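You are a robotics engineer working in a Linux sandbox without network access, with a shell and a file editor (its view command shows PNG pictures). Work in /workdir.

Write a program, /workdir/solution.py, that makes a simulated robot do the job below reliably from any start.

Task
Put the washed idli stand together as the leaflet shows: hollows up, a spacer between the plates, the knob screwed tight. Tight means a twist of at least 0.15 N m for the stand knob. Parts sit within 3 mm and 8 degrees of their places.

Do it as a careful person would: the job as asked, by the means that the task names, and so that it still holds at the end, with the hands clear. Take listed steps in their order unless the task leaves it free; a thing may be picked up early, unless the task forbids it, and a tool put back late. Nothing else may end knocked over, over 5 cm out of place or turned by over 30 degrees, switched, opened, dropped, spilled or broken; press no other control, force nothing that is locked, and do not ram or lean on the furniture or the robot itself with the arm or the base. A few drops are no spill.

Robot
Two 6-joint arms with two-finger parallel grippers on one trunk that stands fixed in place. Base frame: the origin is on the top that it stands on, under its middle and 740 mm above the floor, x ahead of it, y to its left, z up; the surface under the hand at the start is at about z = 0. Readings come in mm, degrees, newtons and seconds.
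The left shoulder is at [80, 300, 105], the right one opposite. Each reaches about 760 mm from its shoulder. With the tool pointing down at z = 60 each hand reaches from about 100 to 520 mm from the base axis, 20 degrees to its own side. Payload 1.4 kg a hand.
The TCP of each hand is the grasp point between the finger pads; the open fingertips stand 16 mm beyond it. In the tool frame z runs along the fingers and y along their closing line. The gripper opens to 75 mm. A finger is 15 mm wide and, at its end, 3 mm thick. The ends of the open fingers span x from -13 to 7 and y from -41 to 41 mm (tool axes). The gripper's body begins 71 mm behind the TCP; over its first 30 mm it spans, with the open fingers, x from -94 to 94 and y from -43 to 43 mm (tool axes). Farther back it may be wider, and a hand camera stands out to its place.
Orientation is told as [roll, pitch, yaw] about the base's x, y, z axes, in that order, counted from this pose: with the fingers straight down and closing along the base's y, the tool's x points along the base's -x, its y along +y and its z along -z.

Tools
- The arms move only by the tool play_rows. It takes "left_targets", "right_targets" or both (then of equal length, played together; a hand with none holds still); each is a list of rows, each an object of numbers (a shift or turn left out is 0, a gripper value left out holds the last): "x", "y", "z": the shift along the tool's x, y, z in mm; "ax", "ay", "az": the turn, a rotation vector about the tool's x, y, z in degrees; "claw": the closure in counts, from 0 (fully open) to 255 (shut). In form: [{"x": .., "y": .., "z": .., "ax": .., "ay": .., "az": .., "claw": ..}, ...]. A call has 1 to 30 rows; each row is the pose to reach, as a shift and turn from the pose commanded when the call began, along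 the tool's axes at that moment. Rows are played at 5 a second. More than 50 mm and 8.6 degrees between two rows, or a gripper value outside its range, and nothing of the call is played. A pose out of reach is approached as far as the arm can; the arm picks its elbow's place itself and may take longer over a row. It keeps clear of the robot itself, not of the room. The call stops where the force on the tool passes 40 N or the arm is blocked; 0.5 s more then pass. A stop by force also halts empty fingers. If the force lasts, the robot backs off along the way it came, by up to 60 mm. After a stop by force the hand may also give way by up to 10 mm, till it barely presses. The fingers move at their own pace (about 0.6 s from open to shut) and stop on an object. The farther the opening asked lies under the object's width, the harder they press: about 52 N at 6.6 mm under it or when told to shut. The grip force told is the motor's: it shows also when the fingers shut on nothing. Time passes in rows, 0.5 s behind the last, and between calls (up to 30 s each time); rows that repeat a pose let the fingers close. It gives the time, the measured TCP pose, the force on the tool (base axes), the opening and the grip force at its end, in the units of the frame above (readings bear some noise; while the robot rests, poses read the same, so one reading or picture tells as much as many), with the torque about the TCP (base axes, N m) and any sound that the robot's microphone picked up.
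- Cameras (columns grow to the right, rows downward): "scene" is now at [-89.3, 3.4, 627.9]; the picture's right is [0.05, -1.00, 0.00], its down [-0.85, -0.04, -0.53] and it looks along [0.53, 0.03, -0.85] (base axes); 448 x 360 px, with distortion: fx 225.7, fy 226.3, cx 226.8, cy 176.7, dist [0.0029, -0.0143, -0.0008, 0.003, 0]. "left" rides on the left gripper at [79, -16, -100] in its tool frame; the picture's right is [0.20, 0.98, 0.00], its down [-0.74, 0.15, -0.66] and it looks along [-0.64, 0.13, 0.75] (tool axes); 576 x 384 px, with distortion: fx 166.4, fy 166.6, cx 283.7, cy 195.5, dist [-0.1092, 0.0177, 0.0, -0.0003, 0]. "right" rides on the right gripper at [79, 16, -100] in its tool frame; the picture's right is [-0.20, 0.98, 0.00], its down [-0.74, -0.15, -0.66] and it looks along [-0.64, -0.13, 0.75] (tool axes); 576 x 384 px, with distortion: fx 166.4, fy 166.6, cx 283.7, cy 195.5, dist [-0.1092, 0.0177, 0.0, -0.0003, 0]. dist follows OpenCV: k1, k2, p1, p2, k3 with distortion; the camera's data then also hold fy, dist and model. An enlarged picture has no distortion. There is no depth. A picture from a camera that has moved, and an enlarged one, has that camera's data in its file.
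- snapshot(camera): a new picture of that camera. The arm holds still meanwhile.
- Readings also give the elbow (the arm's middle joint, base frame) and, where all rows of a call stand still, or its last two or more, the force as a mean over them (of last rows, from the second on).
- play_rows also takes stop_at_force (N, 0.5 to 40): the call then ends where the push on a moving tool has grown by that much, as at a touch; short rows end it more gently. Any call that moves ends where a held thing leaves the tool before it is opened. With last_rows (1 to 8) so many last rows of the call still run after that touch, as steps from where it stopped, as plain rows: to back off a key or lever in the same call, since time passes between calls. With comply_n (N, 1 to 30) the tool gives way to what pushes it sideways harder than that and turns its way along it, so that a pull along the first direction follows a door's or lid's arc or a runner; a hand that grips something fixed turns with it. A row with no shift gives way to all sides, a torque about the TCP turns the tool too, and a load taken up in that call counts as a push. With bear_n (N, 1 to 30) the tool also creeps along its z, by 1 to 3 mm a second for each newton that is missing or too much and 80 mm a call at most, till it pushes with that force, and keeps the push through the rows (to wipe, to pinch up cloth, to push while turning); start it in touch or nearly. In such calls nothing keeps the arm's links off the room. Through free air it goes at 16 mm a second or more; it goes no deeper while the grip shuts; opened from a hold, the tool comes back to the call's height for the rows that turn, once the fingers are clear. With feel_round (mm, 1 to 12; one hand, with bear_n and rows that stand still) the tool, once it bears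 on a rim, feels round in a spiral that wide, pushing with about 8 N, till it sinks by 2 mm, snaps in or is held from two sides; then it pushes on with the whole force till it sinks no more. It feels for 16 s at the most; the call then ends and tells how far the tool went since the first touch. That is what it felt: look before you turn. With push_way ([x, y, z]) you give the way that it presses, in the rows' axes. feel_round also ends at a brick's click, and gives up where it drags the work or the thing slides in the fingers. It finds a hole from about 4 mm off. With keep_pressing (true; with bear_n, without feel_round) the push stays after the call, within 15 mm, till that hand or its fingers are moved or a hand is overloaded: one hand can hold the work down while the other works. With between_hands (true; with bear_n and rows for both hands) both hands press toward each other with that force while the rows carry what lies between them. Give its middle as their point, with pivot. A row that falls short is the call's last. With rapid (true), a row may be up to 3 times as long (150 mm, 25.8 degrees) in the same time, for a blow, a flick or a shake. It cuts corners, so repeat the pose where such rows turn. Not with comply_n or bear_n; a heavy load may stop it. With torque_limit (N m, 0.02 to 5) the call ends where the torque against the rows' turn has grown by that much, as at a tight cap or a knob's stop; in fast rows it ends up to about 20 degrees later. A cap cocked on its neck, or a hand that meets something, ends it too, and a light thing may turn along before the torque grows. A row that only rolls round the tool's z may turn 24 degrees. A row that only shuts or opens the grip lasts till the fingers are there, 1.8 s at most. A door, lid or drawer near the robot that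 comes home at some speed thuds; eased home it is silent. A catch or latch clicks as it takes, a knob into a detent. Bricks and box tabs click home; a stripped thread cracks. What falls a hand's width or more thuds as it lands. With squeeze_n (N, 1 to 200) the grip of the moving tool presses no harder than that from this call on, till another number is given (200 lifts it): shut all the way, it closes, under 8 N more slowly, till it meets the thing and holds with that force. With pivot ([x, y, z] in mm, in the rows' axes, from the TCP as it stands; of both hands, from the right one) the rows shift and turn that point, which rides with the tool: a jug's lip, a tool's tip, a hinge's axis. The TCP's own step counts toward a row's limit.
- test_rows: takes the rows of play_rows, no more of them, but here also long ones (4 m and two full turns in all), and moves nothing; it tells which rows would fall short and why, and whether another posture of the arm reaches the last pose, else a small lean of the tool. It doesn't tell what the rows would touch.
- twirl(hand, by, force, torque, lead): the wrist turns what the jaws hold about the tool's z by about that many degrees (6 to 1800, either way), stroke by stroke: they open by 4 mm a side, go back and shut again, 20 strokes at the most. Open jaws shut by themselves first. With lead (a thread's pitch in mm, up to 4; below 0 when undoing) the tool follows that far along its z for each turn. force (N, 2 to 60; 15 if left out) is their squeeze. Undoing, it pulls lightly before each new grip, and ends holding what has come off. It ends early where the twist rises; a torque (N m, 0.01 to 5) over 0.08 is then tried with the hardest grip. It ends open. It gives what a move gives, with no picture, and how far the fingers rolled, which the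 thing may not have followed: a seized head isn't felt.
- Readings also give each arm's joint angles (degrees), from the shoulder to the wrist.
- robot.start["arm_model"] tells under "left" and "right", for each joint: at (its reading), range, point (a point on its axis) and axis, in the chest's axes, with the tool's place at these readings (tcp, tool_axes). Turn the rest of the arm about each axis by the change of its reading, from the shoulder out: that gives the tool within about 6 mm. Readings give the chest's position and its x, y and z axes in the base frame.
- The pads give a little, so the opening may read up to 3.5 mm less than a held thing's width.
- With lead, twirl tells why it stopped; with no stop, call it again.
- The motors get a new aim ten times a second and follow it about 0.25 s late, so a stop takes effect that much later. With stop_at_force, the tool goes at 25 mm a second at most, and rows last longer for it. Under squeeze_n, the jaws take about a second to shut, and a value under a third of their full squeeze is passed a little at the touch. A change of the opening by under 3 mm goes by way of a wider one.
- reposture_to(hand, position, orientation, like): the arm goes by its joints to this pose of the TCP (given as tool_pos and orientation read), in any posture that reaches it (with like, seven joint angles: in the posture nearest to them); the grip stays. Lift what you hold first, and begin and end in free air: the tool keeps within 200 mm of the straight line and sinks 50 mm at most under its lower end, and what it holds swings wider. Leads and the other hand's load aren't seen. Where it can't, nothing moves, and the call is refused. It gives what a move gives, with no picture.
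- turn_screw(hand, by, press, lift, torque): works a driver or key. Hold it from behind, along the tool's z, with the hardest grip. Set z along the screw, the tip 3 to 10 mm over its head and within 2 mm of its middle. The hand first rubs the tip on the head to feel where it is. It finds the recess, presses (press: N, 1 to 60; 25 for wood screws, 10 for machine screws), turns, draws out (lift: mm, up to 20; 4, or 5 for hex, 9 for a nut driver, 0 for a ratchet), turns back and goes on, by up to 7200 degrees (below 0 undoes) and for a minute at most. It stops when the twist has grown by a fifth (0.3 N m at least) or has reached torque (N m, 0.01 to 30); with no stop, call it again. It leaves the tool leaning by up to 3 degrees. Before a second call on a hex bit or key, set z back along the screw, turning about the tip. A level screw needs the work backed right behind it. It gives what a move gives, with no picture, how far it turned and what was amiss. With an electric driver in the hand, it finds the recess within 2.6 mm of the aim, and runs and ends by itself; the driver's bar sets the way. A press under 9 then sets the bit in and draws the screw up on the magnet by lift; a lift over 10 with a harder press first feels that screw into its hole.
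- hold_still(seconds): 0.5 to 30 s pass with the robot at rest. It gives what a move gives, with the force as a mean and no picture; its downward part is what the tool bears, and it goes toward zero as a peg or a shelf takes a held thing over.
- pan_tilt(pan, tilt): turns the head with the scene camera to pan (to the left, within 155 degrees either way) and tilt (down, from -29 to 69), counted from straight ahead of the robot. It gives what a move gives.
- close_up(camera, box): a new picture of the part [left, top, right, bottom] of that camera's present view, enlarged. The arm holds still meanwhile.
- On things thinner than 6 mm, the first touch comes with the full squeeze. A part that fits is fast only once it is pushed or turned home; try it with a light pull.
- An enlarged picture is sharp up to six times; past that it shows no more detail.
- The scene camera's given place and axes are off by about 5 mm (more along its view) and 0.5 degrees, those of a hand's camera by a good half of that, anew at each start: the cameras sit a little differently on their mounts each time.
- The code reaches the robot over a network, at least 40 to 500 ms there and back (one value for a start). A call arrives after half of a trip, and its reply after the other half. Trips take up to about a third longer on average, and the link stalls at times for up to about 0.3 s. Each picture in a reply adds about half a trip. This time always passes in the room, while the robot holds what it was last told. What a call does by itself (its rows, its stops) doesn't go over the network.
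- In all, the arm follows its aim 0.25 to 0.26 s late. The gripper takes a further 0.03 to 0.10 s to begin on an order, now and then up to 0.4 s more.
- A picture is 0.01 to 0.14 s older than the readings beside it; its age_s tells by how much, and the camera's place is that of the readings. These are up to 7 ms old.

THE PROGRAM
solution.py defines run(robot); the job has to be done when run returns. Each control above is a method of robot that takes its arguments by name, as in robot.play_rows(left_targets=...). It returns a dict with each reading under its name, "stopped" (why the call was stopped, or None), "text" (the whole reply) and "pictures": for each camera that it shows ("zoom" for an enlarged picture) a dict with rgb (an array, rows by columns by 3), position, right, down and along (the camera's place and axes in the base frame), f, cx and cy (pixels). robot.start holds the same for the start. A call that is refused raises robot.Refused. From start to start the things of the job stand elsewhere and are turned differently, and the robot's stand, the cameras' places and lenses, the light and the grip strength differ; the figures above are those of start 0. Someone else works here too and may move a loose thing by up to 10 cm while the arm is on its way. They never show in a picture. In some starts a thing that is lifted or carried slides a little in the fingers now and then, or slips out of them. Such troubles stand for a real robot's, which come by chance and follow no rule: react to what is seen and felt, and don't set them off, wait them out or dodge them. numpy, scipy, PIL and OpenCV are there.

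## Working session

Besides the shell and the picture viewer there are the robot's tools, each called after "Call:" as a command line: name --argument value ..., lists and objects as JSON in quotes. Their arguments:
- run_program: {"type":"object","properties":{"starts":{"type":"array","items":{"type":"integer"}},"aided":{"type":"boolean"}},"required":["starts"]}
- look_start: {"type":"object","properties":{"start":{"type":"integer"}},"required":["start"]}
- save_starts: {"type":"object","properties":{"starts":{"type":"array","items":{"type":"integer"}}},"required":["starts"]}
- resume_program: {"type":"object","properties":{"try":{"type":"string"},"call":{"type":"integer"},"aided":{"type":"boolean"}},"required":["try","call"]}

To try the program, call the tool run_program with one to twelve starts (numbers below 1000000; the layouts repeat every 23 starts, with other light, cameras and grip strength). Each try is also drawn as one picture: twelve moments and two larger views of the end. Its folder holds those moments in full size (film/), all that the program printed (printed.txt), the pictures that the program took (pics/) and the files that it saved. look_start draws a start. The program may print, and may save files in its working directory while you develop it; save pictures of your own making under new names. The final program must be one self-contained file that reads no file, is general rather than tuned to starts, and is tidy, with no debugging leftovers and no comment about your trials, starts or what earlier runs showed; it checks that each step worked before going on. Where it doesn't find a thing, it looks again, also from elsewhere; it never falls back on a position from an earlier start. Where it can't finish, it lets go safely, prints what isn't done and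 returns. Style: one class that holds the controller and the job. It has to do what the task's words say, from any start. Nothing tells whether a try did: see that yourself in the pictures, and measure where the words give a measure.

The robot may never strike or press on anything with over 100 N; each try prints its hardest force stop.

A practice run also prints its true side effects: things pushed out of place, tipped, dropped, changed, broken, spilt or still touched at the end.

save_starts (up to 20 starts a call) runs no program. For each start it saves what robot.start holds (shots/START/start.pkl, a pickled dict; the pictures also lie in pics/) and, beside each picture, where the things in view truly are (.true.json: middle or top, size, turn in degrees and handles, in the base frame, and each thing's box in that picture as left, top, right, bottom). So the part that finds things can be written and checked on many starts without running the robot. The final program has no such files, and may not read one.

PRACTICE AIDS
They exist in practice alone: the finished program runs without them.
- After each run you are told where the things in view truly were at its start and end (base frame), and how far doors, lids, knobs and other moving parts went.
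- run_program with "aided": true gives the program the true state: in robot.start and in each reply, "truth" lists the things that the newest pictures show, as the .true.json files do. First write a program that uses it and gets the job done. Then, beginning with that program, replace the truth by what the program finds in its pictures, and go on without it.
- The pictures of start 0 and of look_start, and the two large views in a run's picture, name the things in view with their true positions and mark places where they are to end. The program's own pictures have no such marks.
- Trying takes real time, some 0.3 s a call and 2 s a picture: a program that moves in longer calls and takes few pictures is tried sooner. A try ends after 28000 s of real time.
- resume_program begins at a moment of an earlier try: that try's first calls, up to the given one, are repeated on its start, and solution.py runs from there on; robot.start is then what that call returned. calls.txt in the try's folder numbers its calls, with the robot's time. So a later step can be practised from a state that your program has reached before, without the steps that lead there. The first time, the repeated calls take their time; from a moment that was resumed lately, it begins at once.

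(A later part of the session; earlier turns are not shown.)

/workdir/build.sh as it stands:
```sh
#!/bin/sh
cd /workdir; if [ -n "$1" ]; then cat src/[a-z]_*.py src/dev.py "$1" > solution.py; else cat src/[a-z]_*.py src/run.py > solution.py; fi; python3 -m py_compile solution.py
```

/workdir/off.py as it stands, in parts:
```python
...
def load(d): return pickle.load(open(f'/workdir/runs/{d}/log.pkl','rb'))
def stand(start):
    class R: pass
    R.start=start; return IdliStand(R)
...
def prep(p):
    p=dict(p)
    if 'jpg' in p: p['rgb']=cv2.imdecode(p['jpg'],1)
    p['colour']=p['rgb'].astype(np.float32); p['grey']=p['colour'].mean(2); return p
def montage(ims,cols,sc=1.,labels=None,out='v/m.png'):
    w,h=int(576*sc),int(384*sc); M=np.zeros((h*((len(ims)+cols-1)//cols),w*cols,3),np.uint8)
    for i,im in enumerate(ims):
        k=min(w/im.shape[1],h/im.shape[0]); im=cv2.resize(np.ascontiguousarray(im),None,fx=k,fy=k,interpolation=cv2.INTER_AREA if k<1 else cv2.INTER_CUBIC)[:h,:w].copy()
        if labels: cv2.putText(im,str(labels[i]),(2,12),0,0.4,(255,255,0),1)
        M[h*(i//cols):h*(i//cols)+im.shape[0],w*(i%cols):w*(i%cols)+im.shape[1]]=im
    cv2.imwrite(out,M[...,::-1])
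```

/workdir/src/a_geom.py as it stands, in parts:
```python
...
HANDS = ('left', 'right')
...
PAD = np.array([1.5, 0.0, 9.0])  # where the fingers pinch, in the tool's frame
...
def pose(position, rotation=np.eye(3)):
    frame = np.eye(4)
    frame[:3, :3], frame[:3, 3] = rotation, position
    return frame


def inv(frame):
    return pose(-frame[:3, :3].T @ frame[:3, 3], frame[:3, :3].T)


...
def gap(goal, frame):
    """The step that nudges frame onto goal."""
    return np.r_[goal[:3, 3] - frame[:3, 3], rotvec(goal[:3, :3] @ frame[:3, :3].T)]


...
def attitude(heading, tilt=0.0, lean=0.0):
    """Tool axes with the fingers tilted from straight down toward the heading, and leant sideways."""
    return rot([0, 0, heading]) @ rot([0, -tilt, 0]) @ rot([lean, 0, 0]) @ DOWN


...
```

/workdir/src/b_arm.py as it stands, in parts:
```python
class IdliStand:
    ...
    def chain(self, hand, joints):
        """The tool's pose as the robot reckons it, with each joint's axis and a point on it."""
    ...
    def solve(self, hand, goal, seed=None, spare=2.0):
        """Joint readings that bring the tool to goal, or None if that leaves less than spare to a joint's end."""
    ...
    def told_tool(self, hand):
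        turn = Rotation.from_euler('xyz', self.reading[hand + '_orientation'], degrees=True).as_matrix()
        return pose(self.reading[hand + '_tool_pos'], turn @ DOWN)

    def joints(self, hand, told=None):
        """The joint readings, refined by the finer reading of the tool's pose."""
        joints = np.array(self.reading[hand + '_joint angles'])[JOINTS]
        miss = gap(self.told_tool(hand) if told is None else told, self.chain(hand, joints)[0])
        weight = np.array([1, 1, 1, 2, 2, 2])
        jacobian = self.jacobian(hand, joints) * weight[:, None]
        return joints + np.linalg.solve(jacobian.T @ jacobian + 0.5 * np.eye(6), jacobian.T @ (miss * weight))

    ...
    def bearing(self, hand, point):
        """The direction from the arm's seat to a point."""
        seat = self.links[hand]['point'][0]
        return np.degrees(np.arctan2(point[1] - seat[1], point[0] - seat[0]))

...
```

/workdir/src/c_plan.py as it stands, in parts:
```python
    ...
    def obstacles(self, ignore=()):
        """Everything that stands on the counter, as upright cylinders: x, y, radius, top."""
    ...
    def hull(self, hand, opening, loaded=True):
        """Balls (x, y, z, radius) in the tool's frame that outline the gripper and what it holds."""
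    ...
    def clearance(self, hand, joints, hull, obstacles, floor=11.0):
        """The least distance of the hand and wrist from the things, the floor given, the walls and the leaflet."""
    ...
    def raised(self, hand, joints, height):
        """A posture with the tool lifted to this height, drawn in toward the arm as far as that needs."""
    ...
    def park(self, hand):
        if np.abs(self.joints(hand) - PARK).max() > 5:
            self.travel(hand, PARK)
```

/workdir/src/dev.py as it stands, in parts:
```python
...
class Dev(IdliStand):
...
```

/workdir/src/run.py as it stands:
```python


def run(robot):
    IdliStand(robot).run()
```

```bash
cd /workdir && grep -v "    see\|= peer\| peer \[" runs/018_start48/notes.txt | grep -n "= inspect\|pick\|shift\|set_down\|!!\|STOP\|SND\|tighten\|screw" | tail -32 | cut -c1-200; cat > t21.py <<'E'
from off import *
ims=[];labs=[]
L=load('018_start48'); s=stand(L['start'])
for e in L['log']:
    if e['n'] in (76,89,105,385,392,412) or (e['cam']!='scene' and e['n'] in (84,85,86,87)):
        p=prep(e['pic']); ims.append(p['rgb']); labs.append('%s %d'%(e['cam'],e['n']))
print(labs)
montage(ims,4,0.7,labs)
E
OMP_NUM_THREADS=1 python3 t21.py
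```

```text
29:165 352s pick left plate [218.7 260.5  17.7]/0 [26.5 73.4 18.8]/166
37:211 422s pick left spacer [279.   97.4  12. ]/0 [-1.5  1.3 16.9]/158
45:248 476s pick right plate [ 235.2 -263.3   17.6]/0 [ 38.8 -67.7  18.8]/166
53:292 546s pick left spacer [183.6 524.   12. ]/0 [-0.  -2.  16.9]/158
61:328 599s pick left plate [386.2 359.5  17.7]/0 [26.5 73.4 18.8]/166
85:453 856s !! add no spacer is found within reach
126:640 1291s !! add no spacer is found within reach
163:825 1722s !! add no spacer is found within reach
201:1008 2140s !! add no spacer is found within reach
241:1187 2546s !! add no spacer is found within reach
267:1300 2815s   = inspect [ 122.5 -424.2    8.9]/89
269:1301 2821s shift spacer [ 122.5 -424.2    8.9]/89 right [-10.   -0.   -4.3]/71 [330.    0.   14.6]/153
270:1301 2821s pick right spacer [ 122.5 -424.2    8.9]/89 [-10.   -0.   -4.3]/71
271:1314 2841s set_down right [330.    0.   14.6]/153
273:1324 2859s pick right spacer [325.9  -4.   12. ]/0 [-1.3 -1.5 16.9]/158
281:1358 2908s pick right plate [ 394.5 -373.8   17.9]/0 [ 38.8 -67.7  18.8]/166
289:1403 2973s pick right knob [ 419.9 -229.3   23.4]/0 [-2.  -0.3 17.9]/158
296:1433 3017s screw
341:1586 3344s   STOP play_rows stopped in row 11 (left hand): the torque grew by the amount asked; the commanded pose is now the measured one
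343:1587 3344s tighten left 22 -43.16 -99.16 15
351:1606 3368s   = tighten 0.48
['right 76', 'right 84', 'right 85', 'right 86', 'right 87', 'right 89', 'right 105', 'right 385', 'right 392', 'right 412']
```

View /workdir/v/m.png

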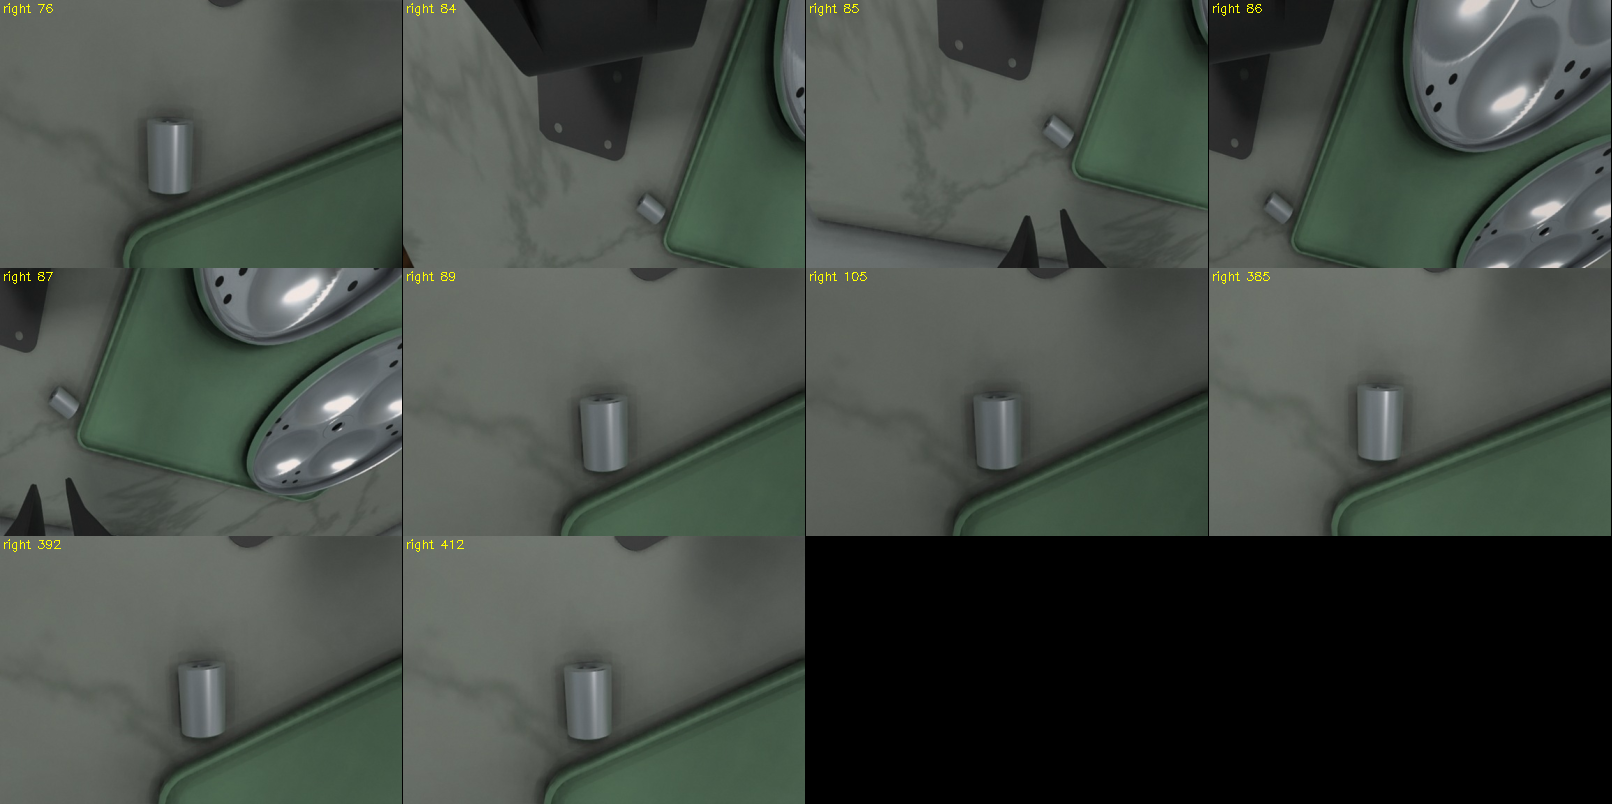

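```bash
cd /workdir && grep -v "= peer\| peer \[" runs/018_start54/notes.txt | cut -c1-220 | awk '/!!/{f=1} {a[NR]=$0} END{for(i=1;i<=NR;i++) print a[i]}' | grep -n "" | awk -F: '$1<=30 || ($1>=95 && $1<=215)' | cut -d: -f2-
```

```text
1 0s survey
28 8s     see foot scene  [384.7 -57.5   0. ] -> [-0.3 -0.8  0.2  0.  -0.   0. ] q0.91
29 8s     see knob scene  [ 435.  -278.2   23.5] -> [-0.9 -0.4 -0.1 -0.  -0.   0. ] q0.94
30 8s     see spacer scene  [205.6 370.7  16. ] -> [-0.  -0.3  0.  -0.  -0.   0. ] q0.98
31 8s     see spacer scene  [106.2  53.7  12. ] -> [-1.7 -0.8  0.  -0.   0.  -0. ] q0.94
31 8s   = [384.4 -58.4   0.2] {'plate': '([259.  228.7  17.8]/0 [ 249.8 -314.    17.3]/0 [ 409.7 -423.3   17.9]/0 [498.7 340.1  16.3]/4)', 'spacer': '([205.6 370.4  16. ]/0 [104.5  53.   12. ]/0)', 'knob': '([ 434.1 -278
31 8s calibrate left
50 59s   = calibrate True
55 64s calibrate right
74 99s   = calibrate True
79 104s search
79 104s inspect spacer [ 137.2 -484.6    9. ]/90
81 139s inspect spacer [ -42.7 -567.5   12. ]/0
83 144s inspect spacer [323. 210.   9.]/90
92 162s inspect spacer [ 137.3 -485.1    9. ]/90
94 168s   = inspect [ 138.9 -486.     8.9]/91
94 168s   = [384.4 -58.4   0.2] {'plate': '([259.  228.7  17.8]/0 [ 249.8 -314.    17.3]/0 [ 409.7 -423.3   17.9]/0 [498.7 340.1  16.3]/4)', 'spacer': '([205.6 370.4  16. ]/0 [104.5  53.   12. ]/0 [ 138.9 -486.     8.9]/
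94 168s add plate
96 173s     see foot scene  [384.4 -58.4   0.2] -> [-0.1 -0.   0.2 -0.  -0.   0. ] q0.91
96 173s pick right plate [ 249.8 -314.    17.3]/0 [-26.9 -73.2  18.8]/166
99 180s     see plate right  [ 249.8 -314.    17.3] -> [-0.2 -0.2  0.1  0.   0.   0. ] 
104 184s     see plate right  [ 249.6 -314.2   17.4] -> [ 0.6  0.6 -0.   0.  -0.1  0.1] 
107 187s     see plate scene held [ 250.6 -314.2   48. ] -> [ 7.8 -0.8  1.   0.8  0.1 -6.6] 
107 187s approach right plate
108 190s   STOP play_rows stopped in row 8 (right hand): the held thing left the tool; the commanded pose is now the measured one
108 190s !! approach the right arm was stopped on its way: stopped in row 8 (right hand): the held thing left the tool; the commanded pose is now the measured one
108 190s let_go
111 195s seated plate
112 195s     see plate scene  [384.4 -58.4  33. ] -> None 
112 195s   = seated False
258 376s     see plate scene  [384.7 -58.   59.4] -> [ 0.1  0.5 -0.1  0.  -0.1 -0.3] 
258 376s   = seated True
258 376s add spacer
259 376s     see plate scene  [384.7 -57.5  59.2] -> [-0.  0.  0. -0.  0. -0.] 
259 376s shift spacer [ 137.4 -485.5    8.9]/91 right [-9.8 -0.   4.7]/131 [190.   0.  14.]/17
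259 376s pick right spacer [ 137.4 -485.5    8.9]/91 [-9.8 -0.   4.7]/131
262 383s     see spacer right  [ 137.4 -485.5    8.9] -> [-1.3  0.4 -0.3 -0.2  1.1 -0. ] q0.68
269 388s     see spacer right  [ 136.2 -485.1    8.6] -> [ 1.1 -0.6 -0.1 -0.2 -0.5  0.2] q0.75
272 391s     see spacer right held [ 137.7 -486.5   43.7] -> [ 0.1 -0.2  0.1 -0.  -0.1 -0.7] q0.63
272 391s set_down right [190.   0.  14.]/17
273 399s   SND ['heard: thud']
273 399s lower right spacer [190.   0.  14.]/17
274 399s   STOP play_rows stopped in row 1 (right hand): the held thing left the tool; the commanded pose is now the measured one
274 399s !! lower the right hand was stopped: stopped in row 1 (right hand): the held thing left the tool; the commanded pose is now the measured one
274 399s let_go
277 408s seated spacer
278 408s     see spacer scene  [384.7 -57.5  71.3] -> None q0.21
278 408s   = seated False
278 408s survey
302 408s     see knob scene  [ 434.7 -278.2   23.5] -> [-0.6 -0.3 -0.1 -0.  -0.   0. ] q0.94
303 408s     see spacer scene  [65.9 83.  12. ] -> [ 0.3 -0.3  0.  -0.   0.  -0. ] q0.94
303 408s   = [384.7 -57.5  -0.4] {'plate': '([ 411.5 -424.6   17.9]/0 [498.7 340.1  16.2]/4)', 'spacer': '([66.2 82.7 12. ]/0)', 'knob': '([ 434.1 -278.5   23.4]/0)'} ['[ 264.  -643.6    0. ]/0', '[223.2 546.1   0. ]/0',
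303 408s search
303 408s inspect spacer [95.  59.1  9. ]/90
305 455s   = inspect [95.8 59.4  8.9]/92
305 455s   = [384.7 -57.5  -0.4] {'plate': '([ 411.5 -424.6   17.9]/0 [498.7 340.1  16.2]/4)', 'spacer': '([66.2 82.7 12. ]/0 [95.8 59.4  8.9]/92)', 'knob': '([ 434.1 -278.5   23.4]/0)'} ['[ 264.  -643.6    0. ]/0', '[22
306 460s add spacer
307 460s     see plate scene  [384.7 -57.5  59.3] -> [ 0. -0. -0. -0. -0. -0.] 
307 460s shift spacer [95.8 59.4  8.9]/92 right [-9.5  0.1 -5.2]/46 [150.    0.   14.2]/160
307 460s pick right spacer [95.8 59.4  8.9]/92 [-9.5  0.1 -5.2]/46
310 469s     see spacer right  [95.8 59.4  8.9] -> [ 0.5  0.4 -0.3  1.   2.1  0.4] q0.61
316 474s     see spacer right  [96.3 59.8  8.6] -> [ 1.7 -0.5 -0.3  0.3 -0.   0. ] q0.67
319 476s     see spacer right held [97.8 57.9 38.2] -> [ 3.1 -1.7  1.1 -0.5 -1.1 -1.1] q0.77
319 476s !! shift the right arm cannot bring the spacer to its place
319 476s let_go
320 478s set_down right [97.9 59.3  8.3]/90
321 479s lower right spacer [97.9 59.3  8.3]/90
324 481s     see spacer right held [98.1 59.  13.3] -> [-3.5  2.2 -0.9  0.5  1.   0.3] q0.64
332 494s seated spacer
333 494s     see spacer scene  [384.7 -57.5  71.3] -> None q0.20
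333 494s   = seated False
333 494s survey
357 494s     see knob scene  [ 434.7 -278.2   23.5] -> [-0.6 -0.3 -0.1 -0.  -0.   0. ] q0.94
358 494s     see spacer scene  [65.9 83.  12. ] -> [ 0.3 -0.3  0.  -0.   0.  -0. ] q0.94
358 494s   = [384.7 -57.5  -0.4] {'plate': '([ 411.5 -424.6   17.9]/0 [498.7 340.1  16.2]/4)', 'spacer': '([66.2 82.7 12. ]/0)', 'knob': '([ 434.1 -278.5   23.4]/0)'} ['[ 268.  -643.6    0. ]/0', '[223.2 546.1   0. ]/0',
358 494s search
358 494s inspect spacer [93.  57.1  9. ]/90
360 540s inspect spacer [ -43.  -559.1   12. ]/0
360 540s !! peer the right arm finds no clear way
360 540s let_go
362 548s seated spacer
363 548s     see spacer scene  [384.7 -57.5  71.3] -> None q0.21
363 548s   = seated False
363 548s survey
387 548s     see knob scene  [ 434.7 -278.2   23.5] -> [-0.8 -0.7 -0.1  0.  -0.   0. ] q0.94
388 548s     see spacer scene  [65.9 83.  12. ] -> [ 0.3 -0.3  0.  -0.   0.  -0. ] q0.94
388 548s   = [384.7 -57.5  -0.4] {'plate': '([ 411.5 -424.6   17.9]/0 [498.7 340.1  16.2]/4)', 'spacer': '([66.2 82.7 12. ]/0)', 'knob': '([ 433.9 -278.9   23.4]/0)'} ['[ 204.  -643.6    0. ]/0', '[219.2 546.1   0. ]/0',
388 548s search
388 548s inspect spacer [93.  57.1  9. ]/90
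390 594s   = inspect [94.9 59.3  8.9]/88
390 594s   = [384.7 -57.5  -0.4] {'plate': '([ 411.5 -424.6   17.9]/0 [498.7 340.1  16.2]/4)', 'spacer': '([66.2 82.7 12. ]/0 [94.9 59.3  8.9]/88)', 'knob': '([ 433.9 -278.9   23.4]/0)'} ['[ 204.  -643.6    0. ]/0', '[21
391 600s add spacer
392 600s     see plate scene  [384.7 -57.5  59.3] -> [ 0.1 -0.  -0.1 -0.  -0.  -0. ] 
392 600s shift spacer [94.9 59.3  8.9]/88 right [-9.9  0.  -4.6]/50 [150.    0.   14.1]/162
392 600s pick right spacer [94.9 59.3  8.9]/88 [-9.9  0.  -4.6]/50
395 609s     see spacer right  [94.9 59.3  8.9] -> [ 1.1  0.  -0.4 -1.  -1.3  0.1] q0.62
402 614s     see spacer right  [96.  59.3  8.5] -> [-0.8  1.7 -0.5  0.5  0.5  0.3] q0.65
405 617s     see spacer right held [94.9 61.3 42.2] -> [-0.1 -1.1  0.7 -0.   0.  -0.9] q0.66
405 617s set_down right [150.    0.   14.1]/162
406 623s lower right spacer [150.    0.   14.1]/162
409 625s     see spacer right held [148.9  -1.3  19. ] -> [ 0.6  0.3 -0.2  0.2  0.7  0. ] q0.96
414 634s     see spacer scene  [150.   0.  12.] -> [ 6.9  0.7  0.   0.   0.  -0. ] q0.92
415 634s     see plate scene  [384.7 -57.5  59.2] -> [-0.  0.  0. -0.  0.  0.] 
415 634s pick right spacer [156.9   0.7  12. ]/0 [-0.7 -1.9 16.9]/158
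418 641s     see spacer right  [156.9   0.7  12. ] -> [-0.3  0.1 -0.1  0.  -0.   0. ] q0.73
425 647s     see spacer right  [156.6   0.8  11.9] -> [0.7 0.5 0.1 0.  0.  0. ] q0.97
428 649s     see spacer right held [157.1   0.9  44.7] -> [-0.3 -0.  -0.2  0.3  0.2 -0.2] q0.77
428 649s approach right spacer
430 653s     see plate right  [384.7 -57.5  59.2] -> [-0.1 -0.9  0.6 -0.1  0.1 -0.1] 
430 653s   = approach [384.7 -57.5  71.2]/0
430 653s thread right spacer [384.7 -57.5  71.2]/0
431 653s     see spacer right held [382.3 -56.5 160.9] -> [ 0.1 -0.4  0.2 -0.2 -0.6 -0. ] q0.74
433 654s     see plate right  [384.7 -57.5  59.2] -> [ 0.  -1.2  0.4 -0.   0.2 -0.2] 
434 654s     see spacer right held [385.7 -56.9 149.5] -> [-0.3  0.2 -0.2 -0.1 -0.2  0.1] q0.74
443 662s     see spacer right held [385.1 -59.  134.4] -> [-0.2  0.1 -0.2  0.1 -0.1  0.1] q0.63
443 662s lower right spacer [384.7 -58.7  71.6]/0
452 675s seated spacer
453 675s     see spacer scene  [384.7 -58.7  71.6] -> [-2.8  0.4  0.   0.   0.   0. ] q0.42
453 675s   = seated True
453 675s add plate
454 675s     see plate scene  [384.7 -58.7  59.6] -> [-0.1  1.2 -0.4  0.  -0.2  0.2] 
454 675s pick right plate [ 411.5 -424.6   17.9]/0 [-28.4 -72.7  18.6]/158
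457 683s     see plate right  [ 411.5 -424.6   17.9] -> [-0.2 -0.4 -0.6 -0.1  0.2  0. ] 
463 688s     see plate right  [ 411.2 -425.    17.3] -> [ 0.6  0.4  0.3  0.1 -0.1  0. ] 
466 690s     see plate scene held [ 410.4 -426.3   47.7] -> [ -4.2  -5.3 -28.    1.9  -0.8  -5.6] 
466 690s approach right plate
467 692s   STOP play_rows stopped in row 1 (right hand): the held thing left the tool; the commanded pose is now the measured one
467 692s !! approach the right arm was stopped on its way: stopped in row 1 (right hand): the held thing left the tool; the commanded pose is now the measured one
467 692s let_go
470 698s seated plate
471 698s     see plate scene  [384.6 -57.5  86.2] -> [  0.1   0.  -27.   -0.   -0.1  45. ] 
471 698s   = seated False
471 698s survey
495 698s     see knob scene  [ 434.7 -278.2   23.5] -> [-0.6 -0.3 -0.1 -0.  -0.   0. ] q0.94
496 698s     see spacer scene  [65.9 83.  12. ] -> [ 0.3 -0.3  0.  -0.   0.  -0. ] q0.94
496 698s   = [384.7 -57.5  -0.4] {'plate': '([ 406.2 -431.2   18. ]/0 [498.7 340.1  16.1]/4)', 'spacer': '([66.2 82.7 12. ]/0)', 'knob': '([ 434.1 -278.5   23.4]/0)'} ['[ 240.  -642.7    0. ]/0', '[219.2 546.1   0. ]/0',
496 698s search
496 698s   = [384.7 -57.5  -0.4] {'plate': '([ 406.2 -431.2   18. ]/0 [498.7 340.1  16.1]/4)', 'spacer': '([66.2 82.7 12. ]/0)', 'knob': '([ 434.1 -278.5   23.4]/0)'} ['[ 240.  -642.7    0. ]/0', '[219.2 546.1   0. ]/0',
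496 698s add plate
497 698s     see plate scene  [384.7 -57.5  59.3] -> [ 0.  0. -0.  0.  0.  0.] 
497 698s pick right plate [ 406.2 -431.2   18. ]/0 [-15.3 -76.5  18.6]/158
500 715s     see plate right  [ 406.2 -431.2   18. ] -> [-0.6 -1.1 -0.4 -0.1  0.1 -0.1] 
508 721s     see plate right  [ 405.7 -432.3   17.6] -> [ 0.9  0.2  0.4 -0.  -0.1  0.1] 
511 724s     see plate scene held [ 404.  -432.2   47.2] -> [-3.1  0.6 -0.7 -0.4  0.5  1.2] 
511 724s approach right plate
513 728s     see plate right  [384.7 -57.5  59.3] -> None 
514 728s     see plate scene  [384.7 -57.5  59.3] -> None 
516 732s     see plate scene  [384.7 -57.5  59.3] -> [-0. -0.  0.  0.  0. -0.] 
517 732s     see plate scene held [ 346.4 -220.5  470.6] -> [ 4.2 -0.4  2.6 -0.2 -1.2  0. ] 
519 736s     see plate right  [384.6 -57.5  59.3] -> None 
520 736s     see plate scene  [384.6 -57.5  59.3] -> [ 0.1  0.  -0.1 -0.  -0.   0. ] 
```

```bash
cd /workdir && cat > t22.py <<'E'
from off import *
L=load(sys.argv[1]); h=sys.argv[2]
for a in sys.argv[3:]:
  lo,hi=map(int,a.split('-'))
  for n,c,k,r in L['calls']:
    if lo<=n<=hi and 'time' in r and h+'_opening' in r: print(n,c,k,r['time'],r[h+'_tool_pos'],r[h+'_orientation'],'op',r[h+'_opening'],'g',r[h+'_grasp_force'],'F',r[h+'_ft_force'],'T',r[h+'_torque'],r['stopped'] or '')
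E
python3 t22.py 018_start54 right 103-111 268-277 462-469; sed -n 270,276p runs/018_start54/calls.txt | cut -c1-400; grep -v "= peer\| peer \[" runs/018_start54/notes.txt | cut -c1-200 | tail -32
```

```text
103 play_rows {} 184.5 [240.7, -394.3, 36.8] [-0.2, -14.2, 2.8] op 16.3 g 0.1 F [-1.3, 0.7, -0.2] T [0.02, 0.03, 0.01] 
105 play_rows {'squeeze_n': 200} 185.8 [239.8, -394.2, 36.8] [-0.2, -14.0, 2.6] op 2.1 g 54.1 F [0.2, -0.4, -0.7] T [-0.05, 0.03, -0.01] 
106 play_rows {} 187.0 [240.4, -394.8, 67.2] [0.0, -13.8, 2.5] op 2.1 g 53.8 F [1.3, -0.5, -1.4] T [-0.18, -0.05, -0.01] 
108 play_rows {} 189.5 [273.6, -377.6, 205.6] [0.3, -13.7, 4.5] op 0.0 g 38.6 F [0.7, -0.4, 0.6] T [0.06, 0.0, -0.03] stopped in row 8 (right hand): the held thing left the tool; the commanded pose is now the measured one
109 play_rows {} 190.7 [273.5, -377.7, 205.8] [0.2, -13.7, 4.6] op 12.1 g 0.1 F [0.6, -0.2, -0.6] T [0.03, 0.03, 0.01] 
110 play_rows {} 191.6 [273.1, -377.5, 224.8] [0.1, -13.8, 4.7] op 12.1 g 0.1 F [-1.2, 0.5, -1.9] T [-0.01, -0.06, 0.04] 
111 play_rows {} 195.2 [319.8, -297.1, 485.9] [-178.7, -75.3, 178.9] op 12.1 g 0.0 F [0.3, -0.2, -1.8] T [0.03, -0.03, -0.01] 
268 play_rows {} 388.3 [119.8, -489.7, 22.7] [-3.9, -41.0, -8.1] op 32.2 g 0.1 F [1.6, 0.4, -1.2] T [0.0, 0.03, -0.03] 
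270 play_rows {'squeeze_n': 200} 389.6 [119.7, -490.0, 22.8] [-4.0, -41.0, -8.1] op 15.7 g 53.7 F [0.3, -0.3, 0.0] T [0.0, -0.02, 0.0] 
271 play_rows {} 390.8 [120.9, -490.6, 58.0] [-3.8, -40.6, -8.0] op 15.7 g 53.6 F [-0.1, 0.0, -1.0] T [0.0, -0.01, 0.0] 
273 play_rows {} 398.6 [173.0, 5.7, 61.5] [2.3, 30.0, 152.6] op 0.0 g 41.5 F [0.4, 0.6, 0.9] T [-0.03, -0.01, 0.01] 
274 play_rows {} 399.4 [172.9, 5.3, 61.4] [2.3, 30.0, 152.6] op 0.0 g 41.4 F [-0.1, -0.3, -1.3] T [0.0, 0.01, -0.01] stopped in row 1 (right hand): the held thing left the tool; the commanded pose is now the measured one
275 play_rows {} 400.5 [172.9, 5.2, 61.3] [2.3, 30.0, 152.6] op 11.7 g 0.0 F [-0.2, -0.3, 0.0] T [0.0, 0.0, 0.02] 
276 play_rows {} 401.9 [172.8, 6.2, 104.2] [2.8, 30.2, 153.0] op 11.7 g 0.0 F [0.2, -2.0, -2.0] T [0.0, 0.03, 0.01] 
277 play_rows {} 407.9 [319.3, -302.9, 484.2] [178.4, -75.3, -178.6] op 11.7 g 0.1 F [0.1, 0.3, -1.0] T [-0.01, -0.07, 0.0] 
462 play_rows {} 687.5 [339.8, -476.9, 36.7] [-0.7, -21.9, -46.7] op 16.9 g 0.1 F [-0.5, 0.1, 0.4] T [0.0, -0.01, -0.02] 
464 play_rows {'squeeze_n': 200} 689.0 [339.8, -476.5, 35.8] [-0.5, -21.9, -46.7] op 2.7 g 54.3 F [-0.2, -0.8, 0.4] T [-0.05, 0.06, -0.01] 
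465 play_rows {} 690.4 [339.1, -478.1, 67.1] [-1.4, -21.1, -46.3] op 5.4 g 0.0 F [-0.7, 0.6, -1.0] T [-0.03, -0.01, -0.03] 
467 play_rows {} 691.6 [338.5, -477.9, 66.7] [-1.4, -21.1, -46.3] op 0.3 g 41.6 F [-0.8, 1.1, -1.5] T [-0.01, -0.04, -0.03] stopped in row 1 (right hand): the held thing left the tool; the commanded pose is now the measured one
468 play_rows {} 692.7 [339.1, -477.3, 66.9] [-1.4, -21.1, -46.2] op 12.0 g 0.1 F [-1.0, -0.1, -0.5] T [0.0, 0.0, 0.01] 
469 play_rows {} 694.1 [339.0, -477.1, 109.1] [-1.5, -20.7, -46.2] op 12.0 g 0.1 F [1.7, 1.2, -1.5] T [-0.07, -0.05, -0.03] 
270 390.8 s play_rows
271 390.8 s close_up
272 398.6 s play_rows
273 399.4 s play_rows
274 400.5 s play_rows
275 401.9 s play_rows
276 407.9 s play_rows
678 874s     see spacer scene  [385.2 -57.9  98.4] -> None q0.27
678 874s   = seated False
678 874s survey
701 874s     see knob scene  [ 434.7 -278.2   23.5] -> [-0.6 -0.3 -0.1 -0.  -0.   0. ] q0.95
702 874s     see spacer scene  [65.9 83.  12. ] -> [ 0.3 -0.3  0.  -0.   0.  -0. ] q0.94
702 874s   = [385.2 -57.9  -0.3] {'plate': '([498.7 340.1  16.2]/4)', 'spacer': '([66.2 82.7 12. ]/0)', 'knob': '([ 434.1 -278.6   23.4]/0)'} ['[ 256. -643.    0.]/0', '[211.2 546.    0. ]/0']
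702 874s search
702 874s   = [385.2 -57.9  -0.3] {'plate': '([498.7 340.1  16.2]/4)', 'spacer': '([66.2 82.7 12. ]/0)', 'knob': '([ 434.1 -278.6   23.4]/0)'} ['[ 256. -643.    0.]/0', '[211.2 546.    0. ]/0']
702 874s add spacer
703 874s     see plate scene  [385.2 -57.9  86.4] -> [-0.  0.  0.  0.  0.  0.] 
703 874s pick left spacer [66.2 82.7 12. ]/0 [ 0.6  3.2 16.5]/150
706 892s     see spacer left  [66.2 82.7 12. ] -> [-0.4 -1.6 -0.  -0.   0.  -0. ] q0.77
714 897s     see spacer left  [65.8 81.2 12. ] -> [-0.2 -0.2 -0.1 -0.   0.  -0. ] q0.78
714 897s !! pick the spacer is not between the fingers
714 897s let_go
717 906s seated spacer
718 906s     see spacer scene  [385.2 -57.9  98.4] -> None q0.28
718 906s   = seated False
718 906s survey
741 906s     see knob scene  [ 434.7 -278.2   23.5] -> [-0.6 -0.3 -0.1 -0.  -0.   0. ] q0.95
742 906s     see spacer scene  [65.9 83.  12. ] -> [ 0.3 -0.3  0.  -0.   0.  -0. ] q0.94
742 906s   = [385.2 -57.9  -0.3] {'plate': '([498.7 340.1  16.2]/4)', 'spacer': '([66.2 82.7 12. ]/0)', 'knob': '([ 434.1 -278.6   23.4]/0)'} ['[ 256. -643.    0.]/0', '[207.2 546.    0. ]/0']
742 906s search
742 906s   = [385.2 -57.9  -0.3] {'plate': '([498.7 340.1  16.2]/4)', 'spacer': '([66.2 82.7 12. ]/0)', 'knob': '([ 434.1 -278.6   23.4]/0)'} ['[ 256. -643.    0.]/0', '[207.2 546.    0. ]/0']
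742 906s add spacer
743 906s     see plate scene  [385.2 -57.9  86.4] -> [ 0. -0. -0.  0. -0.  0.] 
743 906s pick left spacer [66.2 82.7 12. ]/0 [ 0.6  3.2 16.5]/150
746 924s     see spacer left  [66.2 82.7 12. ] -> [-0.3 -1.6 -0.  -0.   0.  -0. ] q0.77
754 930s     see spacer left  [65.9 81.1 12. ] -> [-0.1 -0.1 -0.1 -0.   0.  -0. ] q0.79
754 930s !! pick the spacer is not between the fingers
754 930s let_go
757 938s let_go
```

View /workdir/runs/018_start54/film.png

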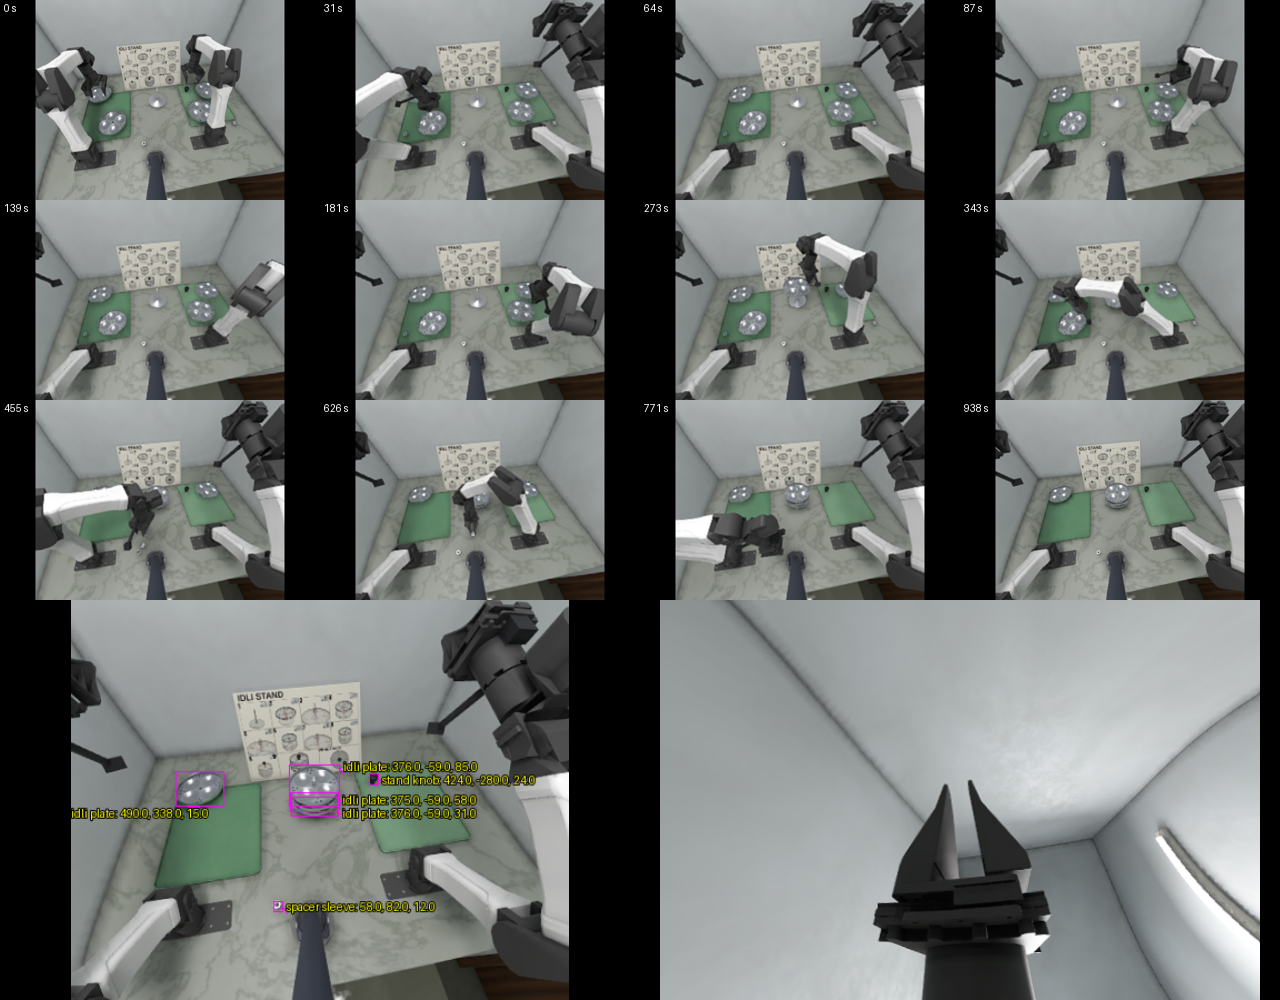

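```bash
cd /workdir && python3 t22.py 018_start54 left 703-717; cat > t23.py <<'E'
from off import *
L=load('018_start54')
for n,c,k,r in L['calls']:
    if 704<=n<=714 and 'left_joint angles' in r: print(n,r['left_joint angles'],[k for k in r if k not in L['calls'][0][3]])
print(L['calls'][0][3].keys())
print(L['start']['arm_model']['left']['range'])
ims=[prep(e['pic'])['rgb'] for e in L['log'] if e['n'] in (706,714,262,269,272,310,316,319)]
montage(ims,4,0.6)
E
python3 t23.py
```

```text
704 play_rows {} 887.2 [319.7, 300.5, 487.3] [-178.5, -75.0, 178.3] op 32.4 g 0.0 F [-0.1, 1.2, 0.4] T [-0.01, -0.02, -0.01] 
705 play_rows {} 891.8 [63.6, 88.7, 71.4] [-1.7, -30.2, -97.0] op 32.4 g 0.1 F [0.6, 0.2, 0.7] T [0.02, 0.03, 0.02] 
707 play_rows {} 892.7 [63.2, 89.2, 70.7] [-1.7, -30.1, -97.1] op 32.4 g 0.1 F [1.0, 0.2, 0.7] T [0.01, 0.03, 0.02] 
708 play_rows {} 893.5 [63.2, 89.3, 70.7] [-1.8, -30.1, -97.1] op 32.4 g 0.1 F [0.1, -0.1, -0.1] T [0.04, 0.01, 0.01] 
709 play_rows {} 894.2 [63.2, 89.3, 70.7] [-1.8, -30.1, -97.1] op 32.4 g 0.1 F [0.4, -0.2, 2.1] T [0.0, -0.02, 0.01] 
710 play_rows {'stop_at_force': 14} 895.0 [63.2, 89.3, 70.7] [-1.8, -30.1, -97.1] op 32.4 g 0.2 F [1.1, -0.6, 0.1] T [0.01, 0.02, 0.0] 
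711 play_rows {} 895.8 [63.2, 89.3, 70.7] [-1.8, -30.1, -97.1] op 32.4 g 0.2 F [0.3, -0.1, -0.4] T [0.0, 0.02, 0.0] 
712 play_rows {} 896.5 [63.2, 89.3, 70.6] [-1.8, -30.0, -97.1] op 32.4 g 0.1 F [0.6, 0.2, 0.0] T [0.01, 0.02, -0.01] 
713 play_rows {} 897.3 [63.2, 89.3, 70.6] [-1.8, -30.0, -97.1] op 32.4 g 0.0 F [0.7, 0.4, 0.8] T [0.0, -0.01, 0.04] 
715 play_rows {} 898.6 [62.5, 89.7, 69.0] [-1.9, -29.6, -97.0] op 44.3 g 0.0 F [-0.3, -0.4, -0.5] T [0.02, 0.0, -0.02] 
716 play_rows {} 900.0 [64.1, 90.7, 112.0] [-1.8, -29.5, -97.1] op 44.3 g 0.1 F [1.1, -1.0, 0.8] T [0.01, 0.03, -0.03] 
717 play_rows {} 906.2 [321.4, 302.1, 484.9] [-179.2, -75.4, 179.2] op 44.3 g 0.1 F [0.3, -0.1, 2.3] T [0.01, 0.06, -0.04] 
704 [-0.8, -44.7, 0.0, 104.5, 15.2, 89.2, 0.6] ['left_mean force', 'right_mean force']
705 [85.2, -32.0, 0.0, 141.9, 40.7, 82.5, -10.3] ['left hand out of reach, approached as far as the arm can']
707 [85.2, -32.0, 0.0, 142.1, 40.6, 82.4, -10.3] ['left hand out of reach, approached as far as the arm can']
708 [85.2, -32.0, 0.0, 142.1, 40.7, 82.4, -10.3] ['left hand out of reach, approached as far as the arm can']
709 [85.2, -32.0, 0.0, 142.1, 40.7, 82.4, -10.3] ['left hand out of reach, approached as far as the arm can']
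710 [85.2, -32.0, 0.0, 142.1, 40.7, 82.4, -10.3] ['left hand out of reach, approached as far as the arm can']
711 [85.3, -32.0, 0.0, 142.1, 40.7, 82.4, -10.3] ['left hand out of reach, approached as far as the arm can']
712 [85.3, -32.0, 0.0, 142.1, 40.7, 82.4, -10.3] ['left hand out of reach, approached as far as the arm can']
713 [85.3, -32.0, 0.0, 142.1, 40.7, 82.4, -10.3] ['left hand out of reach, approached as far as the arm can']
dict_keys(['stopped', 'time', 'left_tool_pos', 'left_orientation', 'left_ft_force', 'left_torque', 'left_opening', 'left_grasp_force', 'left_joint angles', 'left_elbow', 'right_tool_pos', 'right_orientation', 'right_ft_force', 'right_torque', 'right_opening', 'right_grasp_force', 'right_joint angles', 'right_elbow', "left joints allow a turn about the tool's z of", 'chest position', 'chest axes', 'head pan, tilt'])
[[-148.0, 173.0], [-88.0, 118.0], [0.0, 0.0], [2.0, 175.0], [-88.0, 88.0], [2.0, 178.0], [-118.0, 118.0]]
```

```bash
cd /workdir
cat > exp.py <<'E'
def run(robot):
    s=Dev(robot)
    for h in HANDS: s.park(h)
    def test(h,tool):
        j=s.solve(h,tool,spare=0.5)
        if j is None: return 'noIK'
        up=s.raised(h,j,150)
        post=[*np.linspace(s.joints(h),up,12)[1:],*np.linspace(up,j,6)[1:]]
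        st=s.told_tool(h)
        rows=[dict(zip(('x','y','z','ax','ay','az'),map(float,gap(inv(st)@s.chain(h,q)[0],np.eye(4))))) for q in post]
        r=robot.test_rows(**{h+'_targets':rows})
        return j,s.clearance(h,j,s.hull(h,34),s.obstacles(),3),r
    first=True
    for h,P in (('left',(58,82)),('left',(96,53)),('right',(96,53)),('left',(38,154)),('right',(128,-427)),('left',(150,150)),('right',(90,0))):
        for tilt in (22,38):
            for turn in (-60,-30,0,30,60):
                ax=attitude(s.bearing(h,P)+turn,tilt); t=pose(np.array([*P,20.])-ax@PAD,ax)
                r=test(h,t)
                if r=='noIK': print(h,P,tilt,turn,r); continue
                if first: print({k:v for k,v in r[2].items() if k!='pictures'}); first=False
                print(h,P,tilt,turn,r[0],'%.0f'%r[1],r[2]['text'][:260].replace('\n',' | '))
E
./build.sh exp.py
```

```text
(no output)
```

Call:
run_program --starts '[8]'

```text
start 8: the program ran to its end; ended at 32 s after 72 calls; force stops 0; side effects: none; picture: runs/019_start8/film.png
truly, at the start (base frame, mm): idli stand foot middle [376.0, -60.0, 65.0], turned 29.0 degrees; idli plate middle [251.0, 228.0, 16.0], turned 104.0 degrees; spacer sleeve middle [96.0, 53.0, 12.0], turned -54.0 degrees; idli plate middle [240.0, -315.0, 16.0], turned -70.0 degrees; spacer sleeve middle [128.0, -486.0, 8.0], turned 78.0 degrees; idli plate middle [490.0, 338.0, 15.0], turned -128.0 degrees; idli plate middle [400.0, -425.0, 16.0], turned -30.0 degrees; stand knob middle [424.0, -280.0, 24.0], turned -90.0 degrees; green tray middle [320.0, 270.0, 6.0], turned -90.0 degrees; light green tray middle [320.0, -370.0, 6.0], turned -90.0 degrees; leaflet middle [595.0, -50.0, 133.0], turned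 -90.0 degrees
truly, at the end (base frame, mm): idli stand foot middle [376.0, -60.0, 65.0], turned 29.0 degrees; idli plate middle [251.0, 228.0, 16.0], turned 104.0 degrees; spacer sleeve middle [96.0, 53.0, 12.0], turned -54.0 degrees; idli plate middle [240.0, -315.0, 16.0], turned -70.0 degrees; spacer sleeve middle [128.0, -486.0, 8.0], turned 78.0 degrees; idli plate middle [490.0, 338.0, 15.0], turned -128.0 degrees; spacer sleeve middle [198.0, 370.0, 16.0], turned -39.0 degrees; idli plate middle [400.0, -425.0, 16.0], turned -30.0 degrees; stand knob middle [424.0, -280.0, 24.0], turned -90.0 degrees
eet the robot's body; short by 14.0 mm and 0.0 degrees; no clear posture reaches the last pose from here; it does with the tool turned by [5.0, 14.0, 4.0] degrees about the base axes)
right (90, 0) 22 -30 [ 86.7   1.2 125.8  34.2 101.6  30.5] -9 right hand would fall short: row 16 (row 16: the arm would meet the robot's body; short by 21.0 mm and 0.0 degrees; no clear posture reaches the last pose from here; it does with the tool turned by [-24.0, 18.0, 0.0] degrees about the base axes)
right (90, 0) 22 0 [ 84.3  -0.2 127.6  30.6  90.   -0. ] 2 right hand would fall short: row 15, 16 (row 15: the arm would meet the robot's body; short by 15.0 mm and 0.0 degrees; no clear posture reaches the last pose from here)
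right (90, 0) 22 30 [ 81.9   1.2 125.8  34.1  78.4 -30.5] -5 right hand would fall short: row 15, 16 (row 15: the arm would meet the robot's body; short by 11.0 mm and 0.0 degrees; no clear posture reaches the last pose from here; it does with the tool turned by [-11.0, 25.0, 11.0] degrees about the base axes)
right (90, 0) 22 60 [ 80.3   5.2 120.8  43.9  70.3 -62.3] -25 right hand would fall short: row 16 (row 16: the arm would meet the robot's body; short by 24.0 mm and 0.0 degrees; no clear posture reaches the last pose from here; it does with the tool turned by [-11.0, 8.0, 6.0] degrees about the base axes)
right (90, 0) 38 -60 [ 97.5   2.1 127.7  37.5 126.1  69.1] -69 right hand would fall short: row 16 (row 16: the arm would meet the robot's body; short by 12.0 mm and 0.0 degrees; no clear posture reaches the last pose from here; it does with the tool turned by [3.0, 13.0, 7.0] degrees about the base axes)
right (90, 0) 38 -30 [ 92.9  -8.8 140.2  17.2 112.6  32.1] -37 right hand would fall short: row 15, 16 (row 15: the arm would meet the robot's body; short by 23.0 mm and 0.0 degrees; no clear posture reaches the last pose from here)
right (90, 0) 38 0 [ 84.3 -12.9 144.6  10.3  90.   -0. ] 3 right hand would fall short: row 15, 16 (row 15: the arm would meet the robot's body; short by 12.0 mm and 0.0 degrees; no clear posture reaches the last pose from here)
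right (90, 0) 38 30 [ 75.7  -8.8 140.2  17.2  67.4 -32.2] -4 right hand would fall short: row 15, 16 (row 15: the arm would meet the robot's body; short by 8.0 mm and 0.0 degrees; no clear posture reaches the last pose from here; it does with the tool turned by [-5.0, 11.0, 9.0] degrees about the base axes)
right (90, 0) 38 60 [ 71.1   2.1 127.7  37.5  53.9 -69.1] 3 every row is in reach
```

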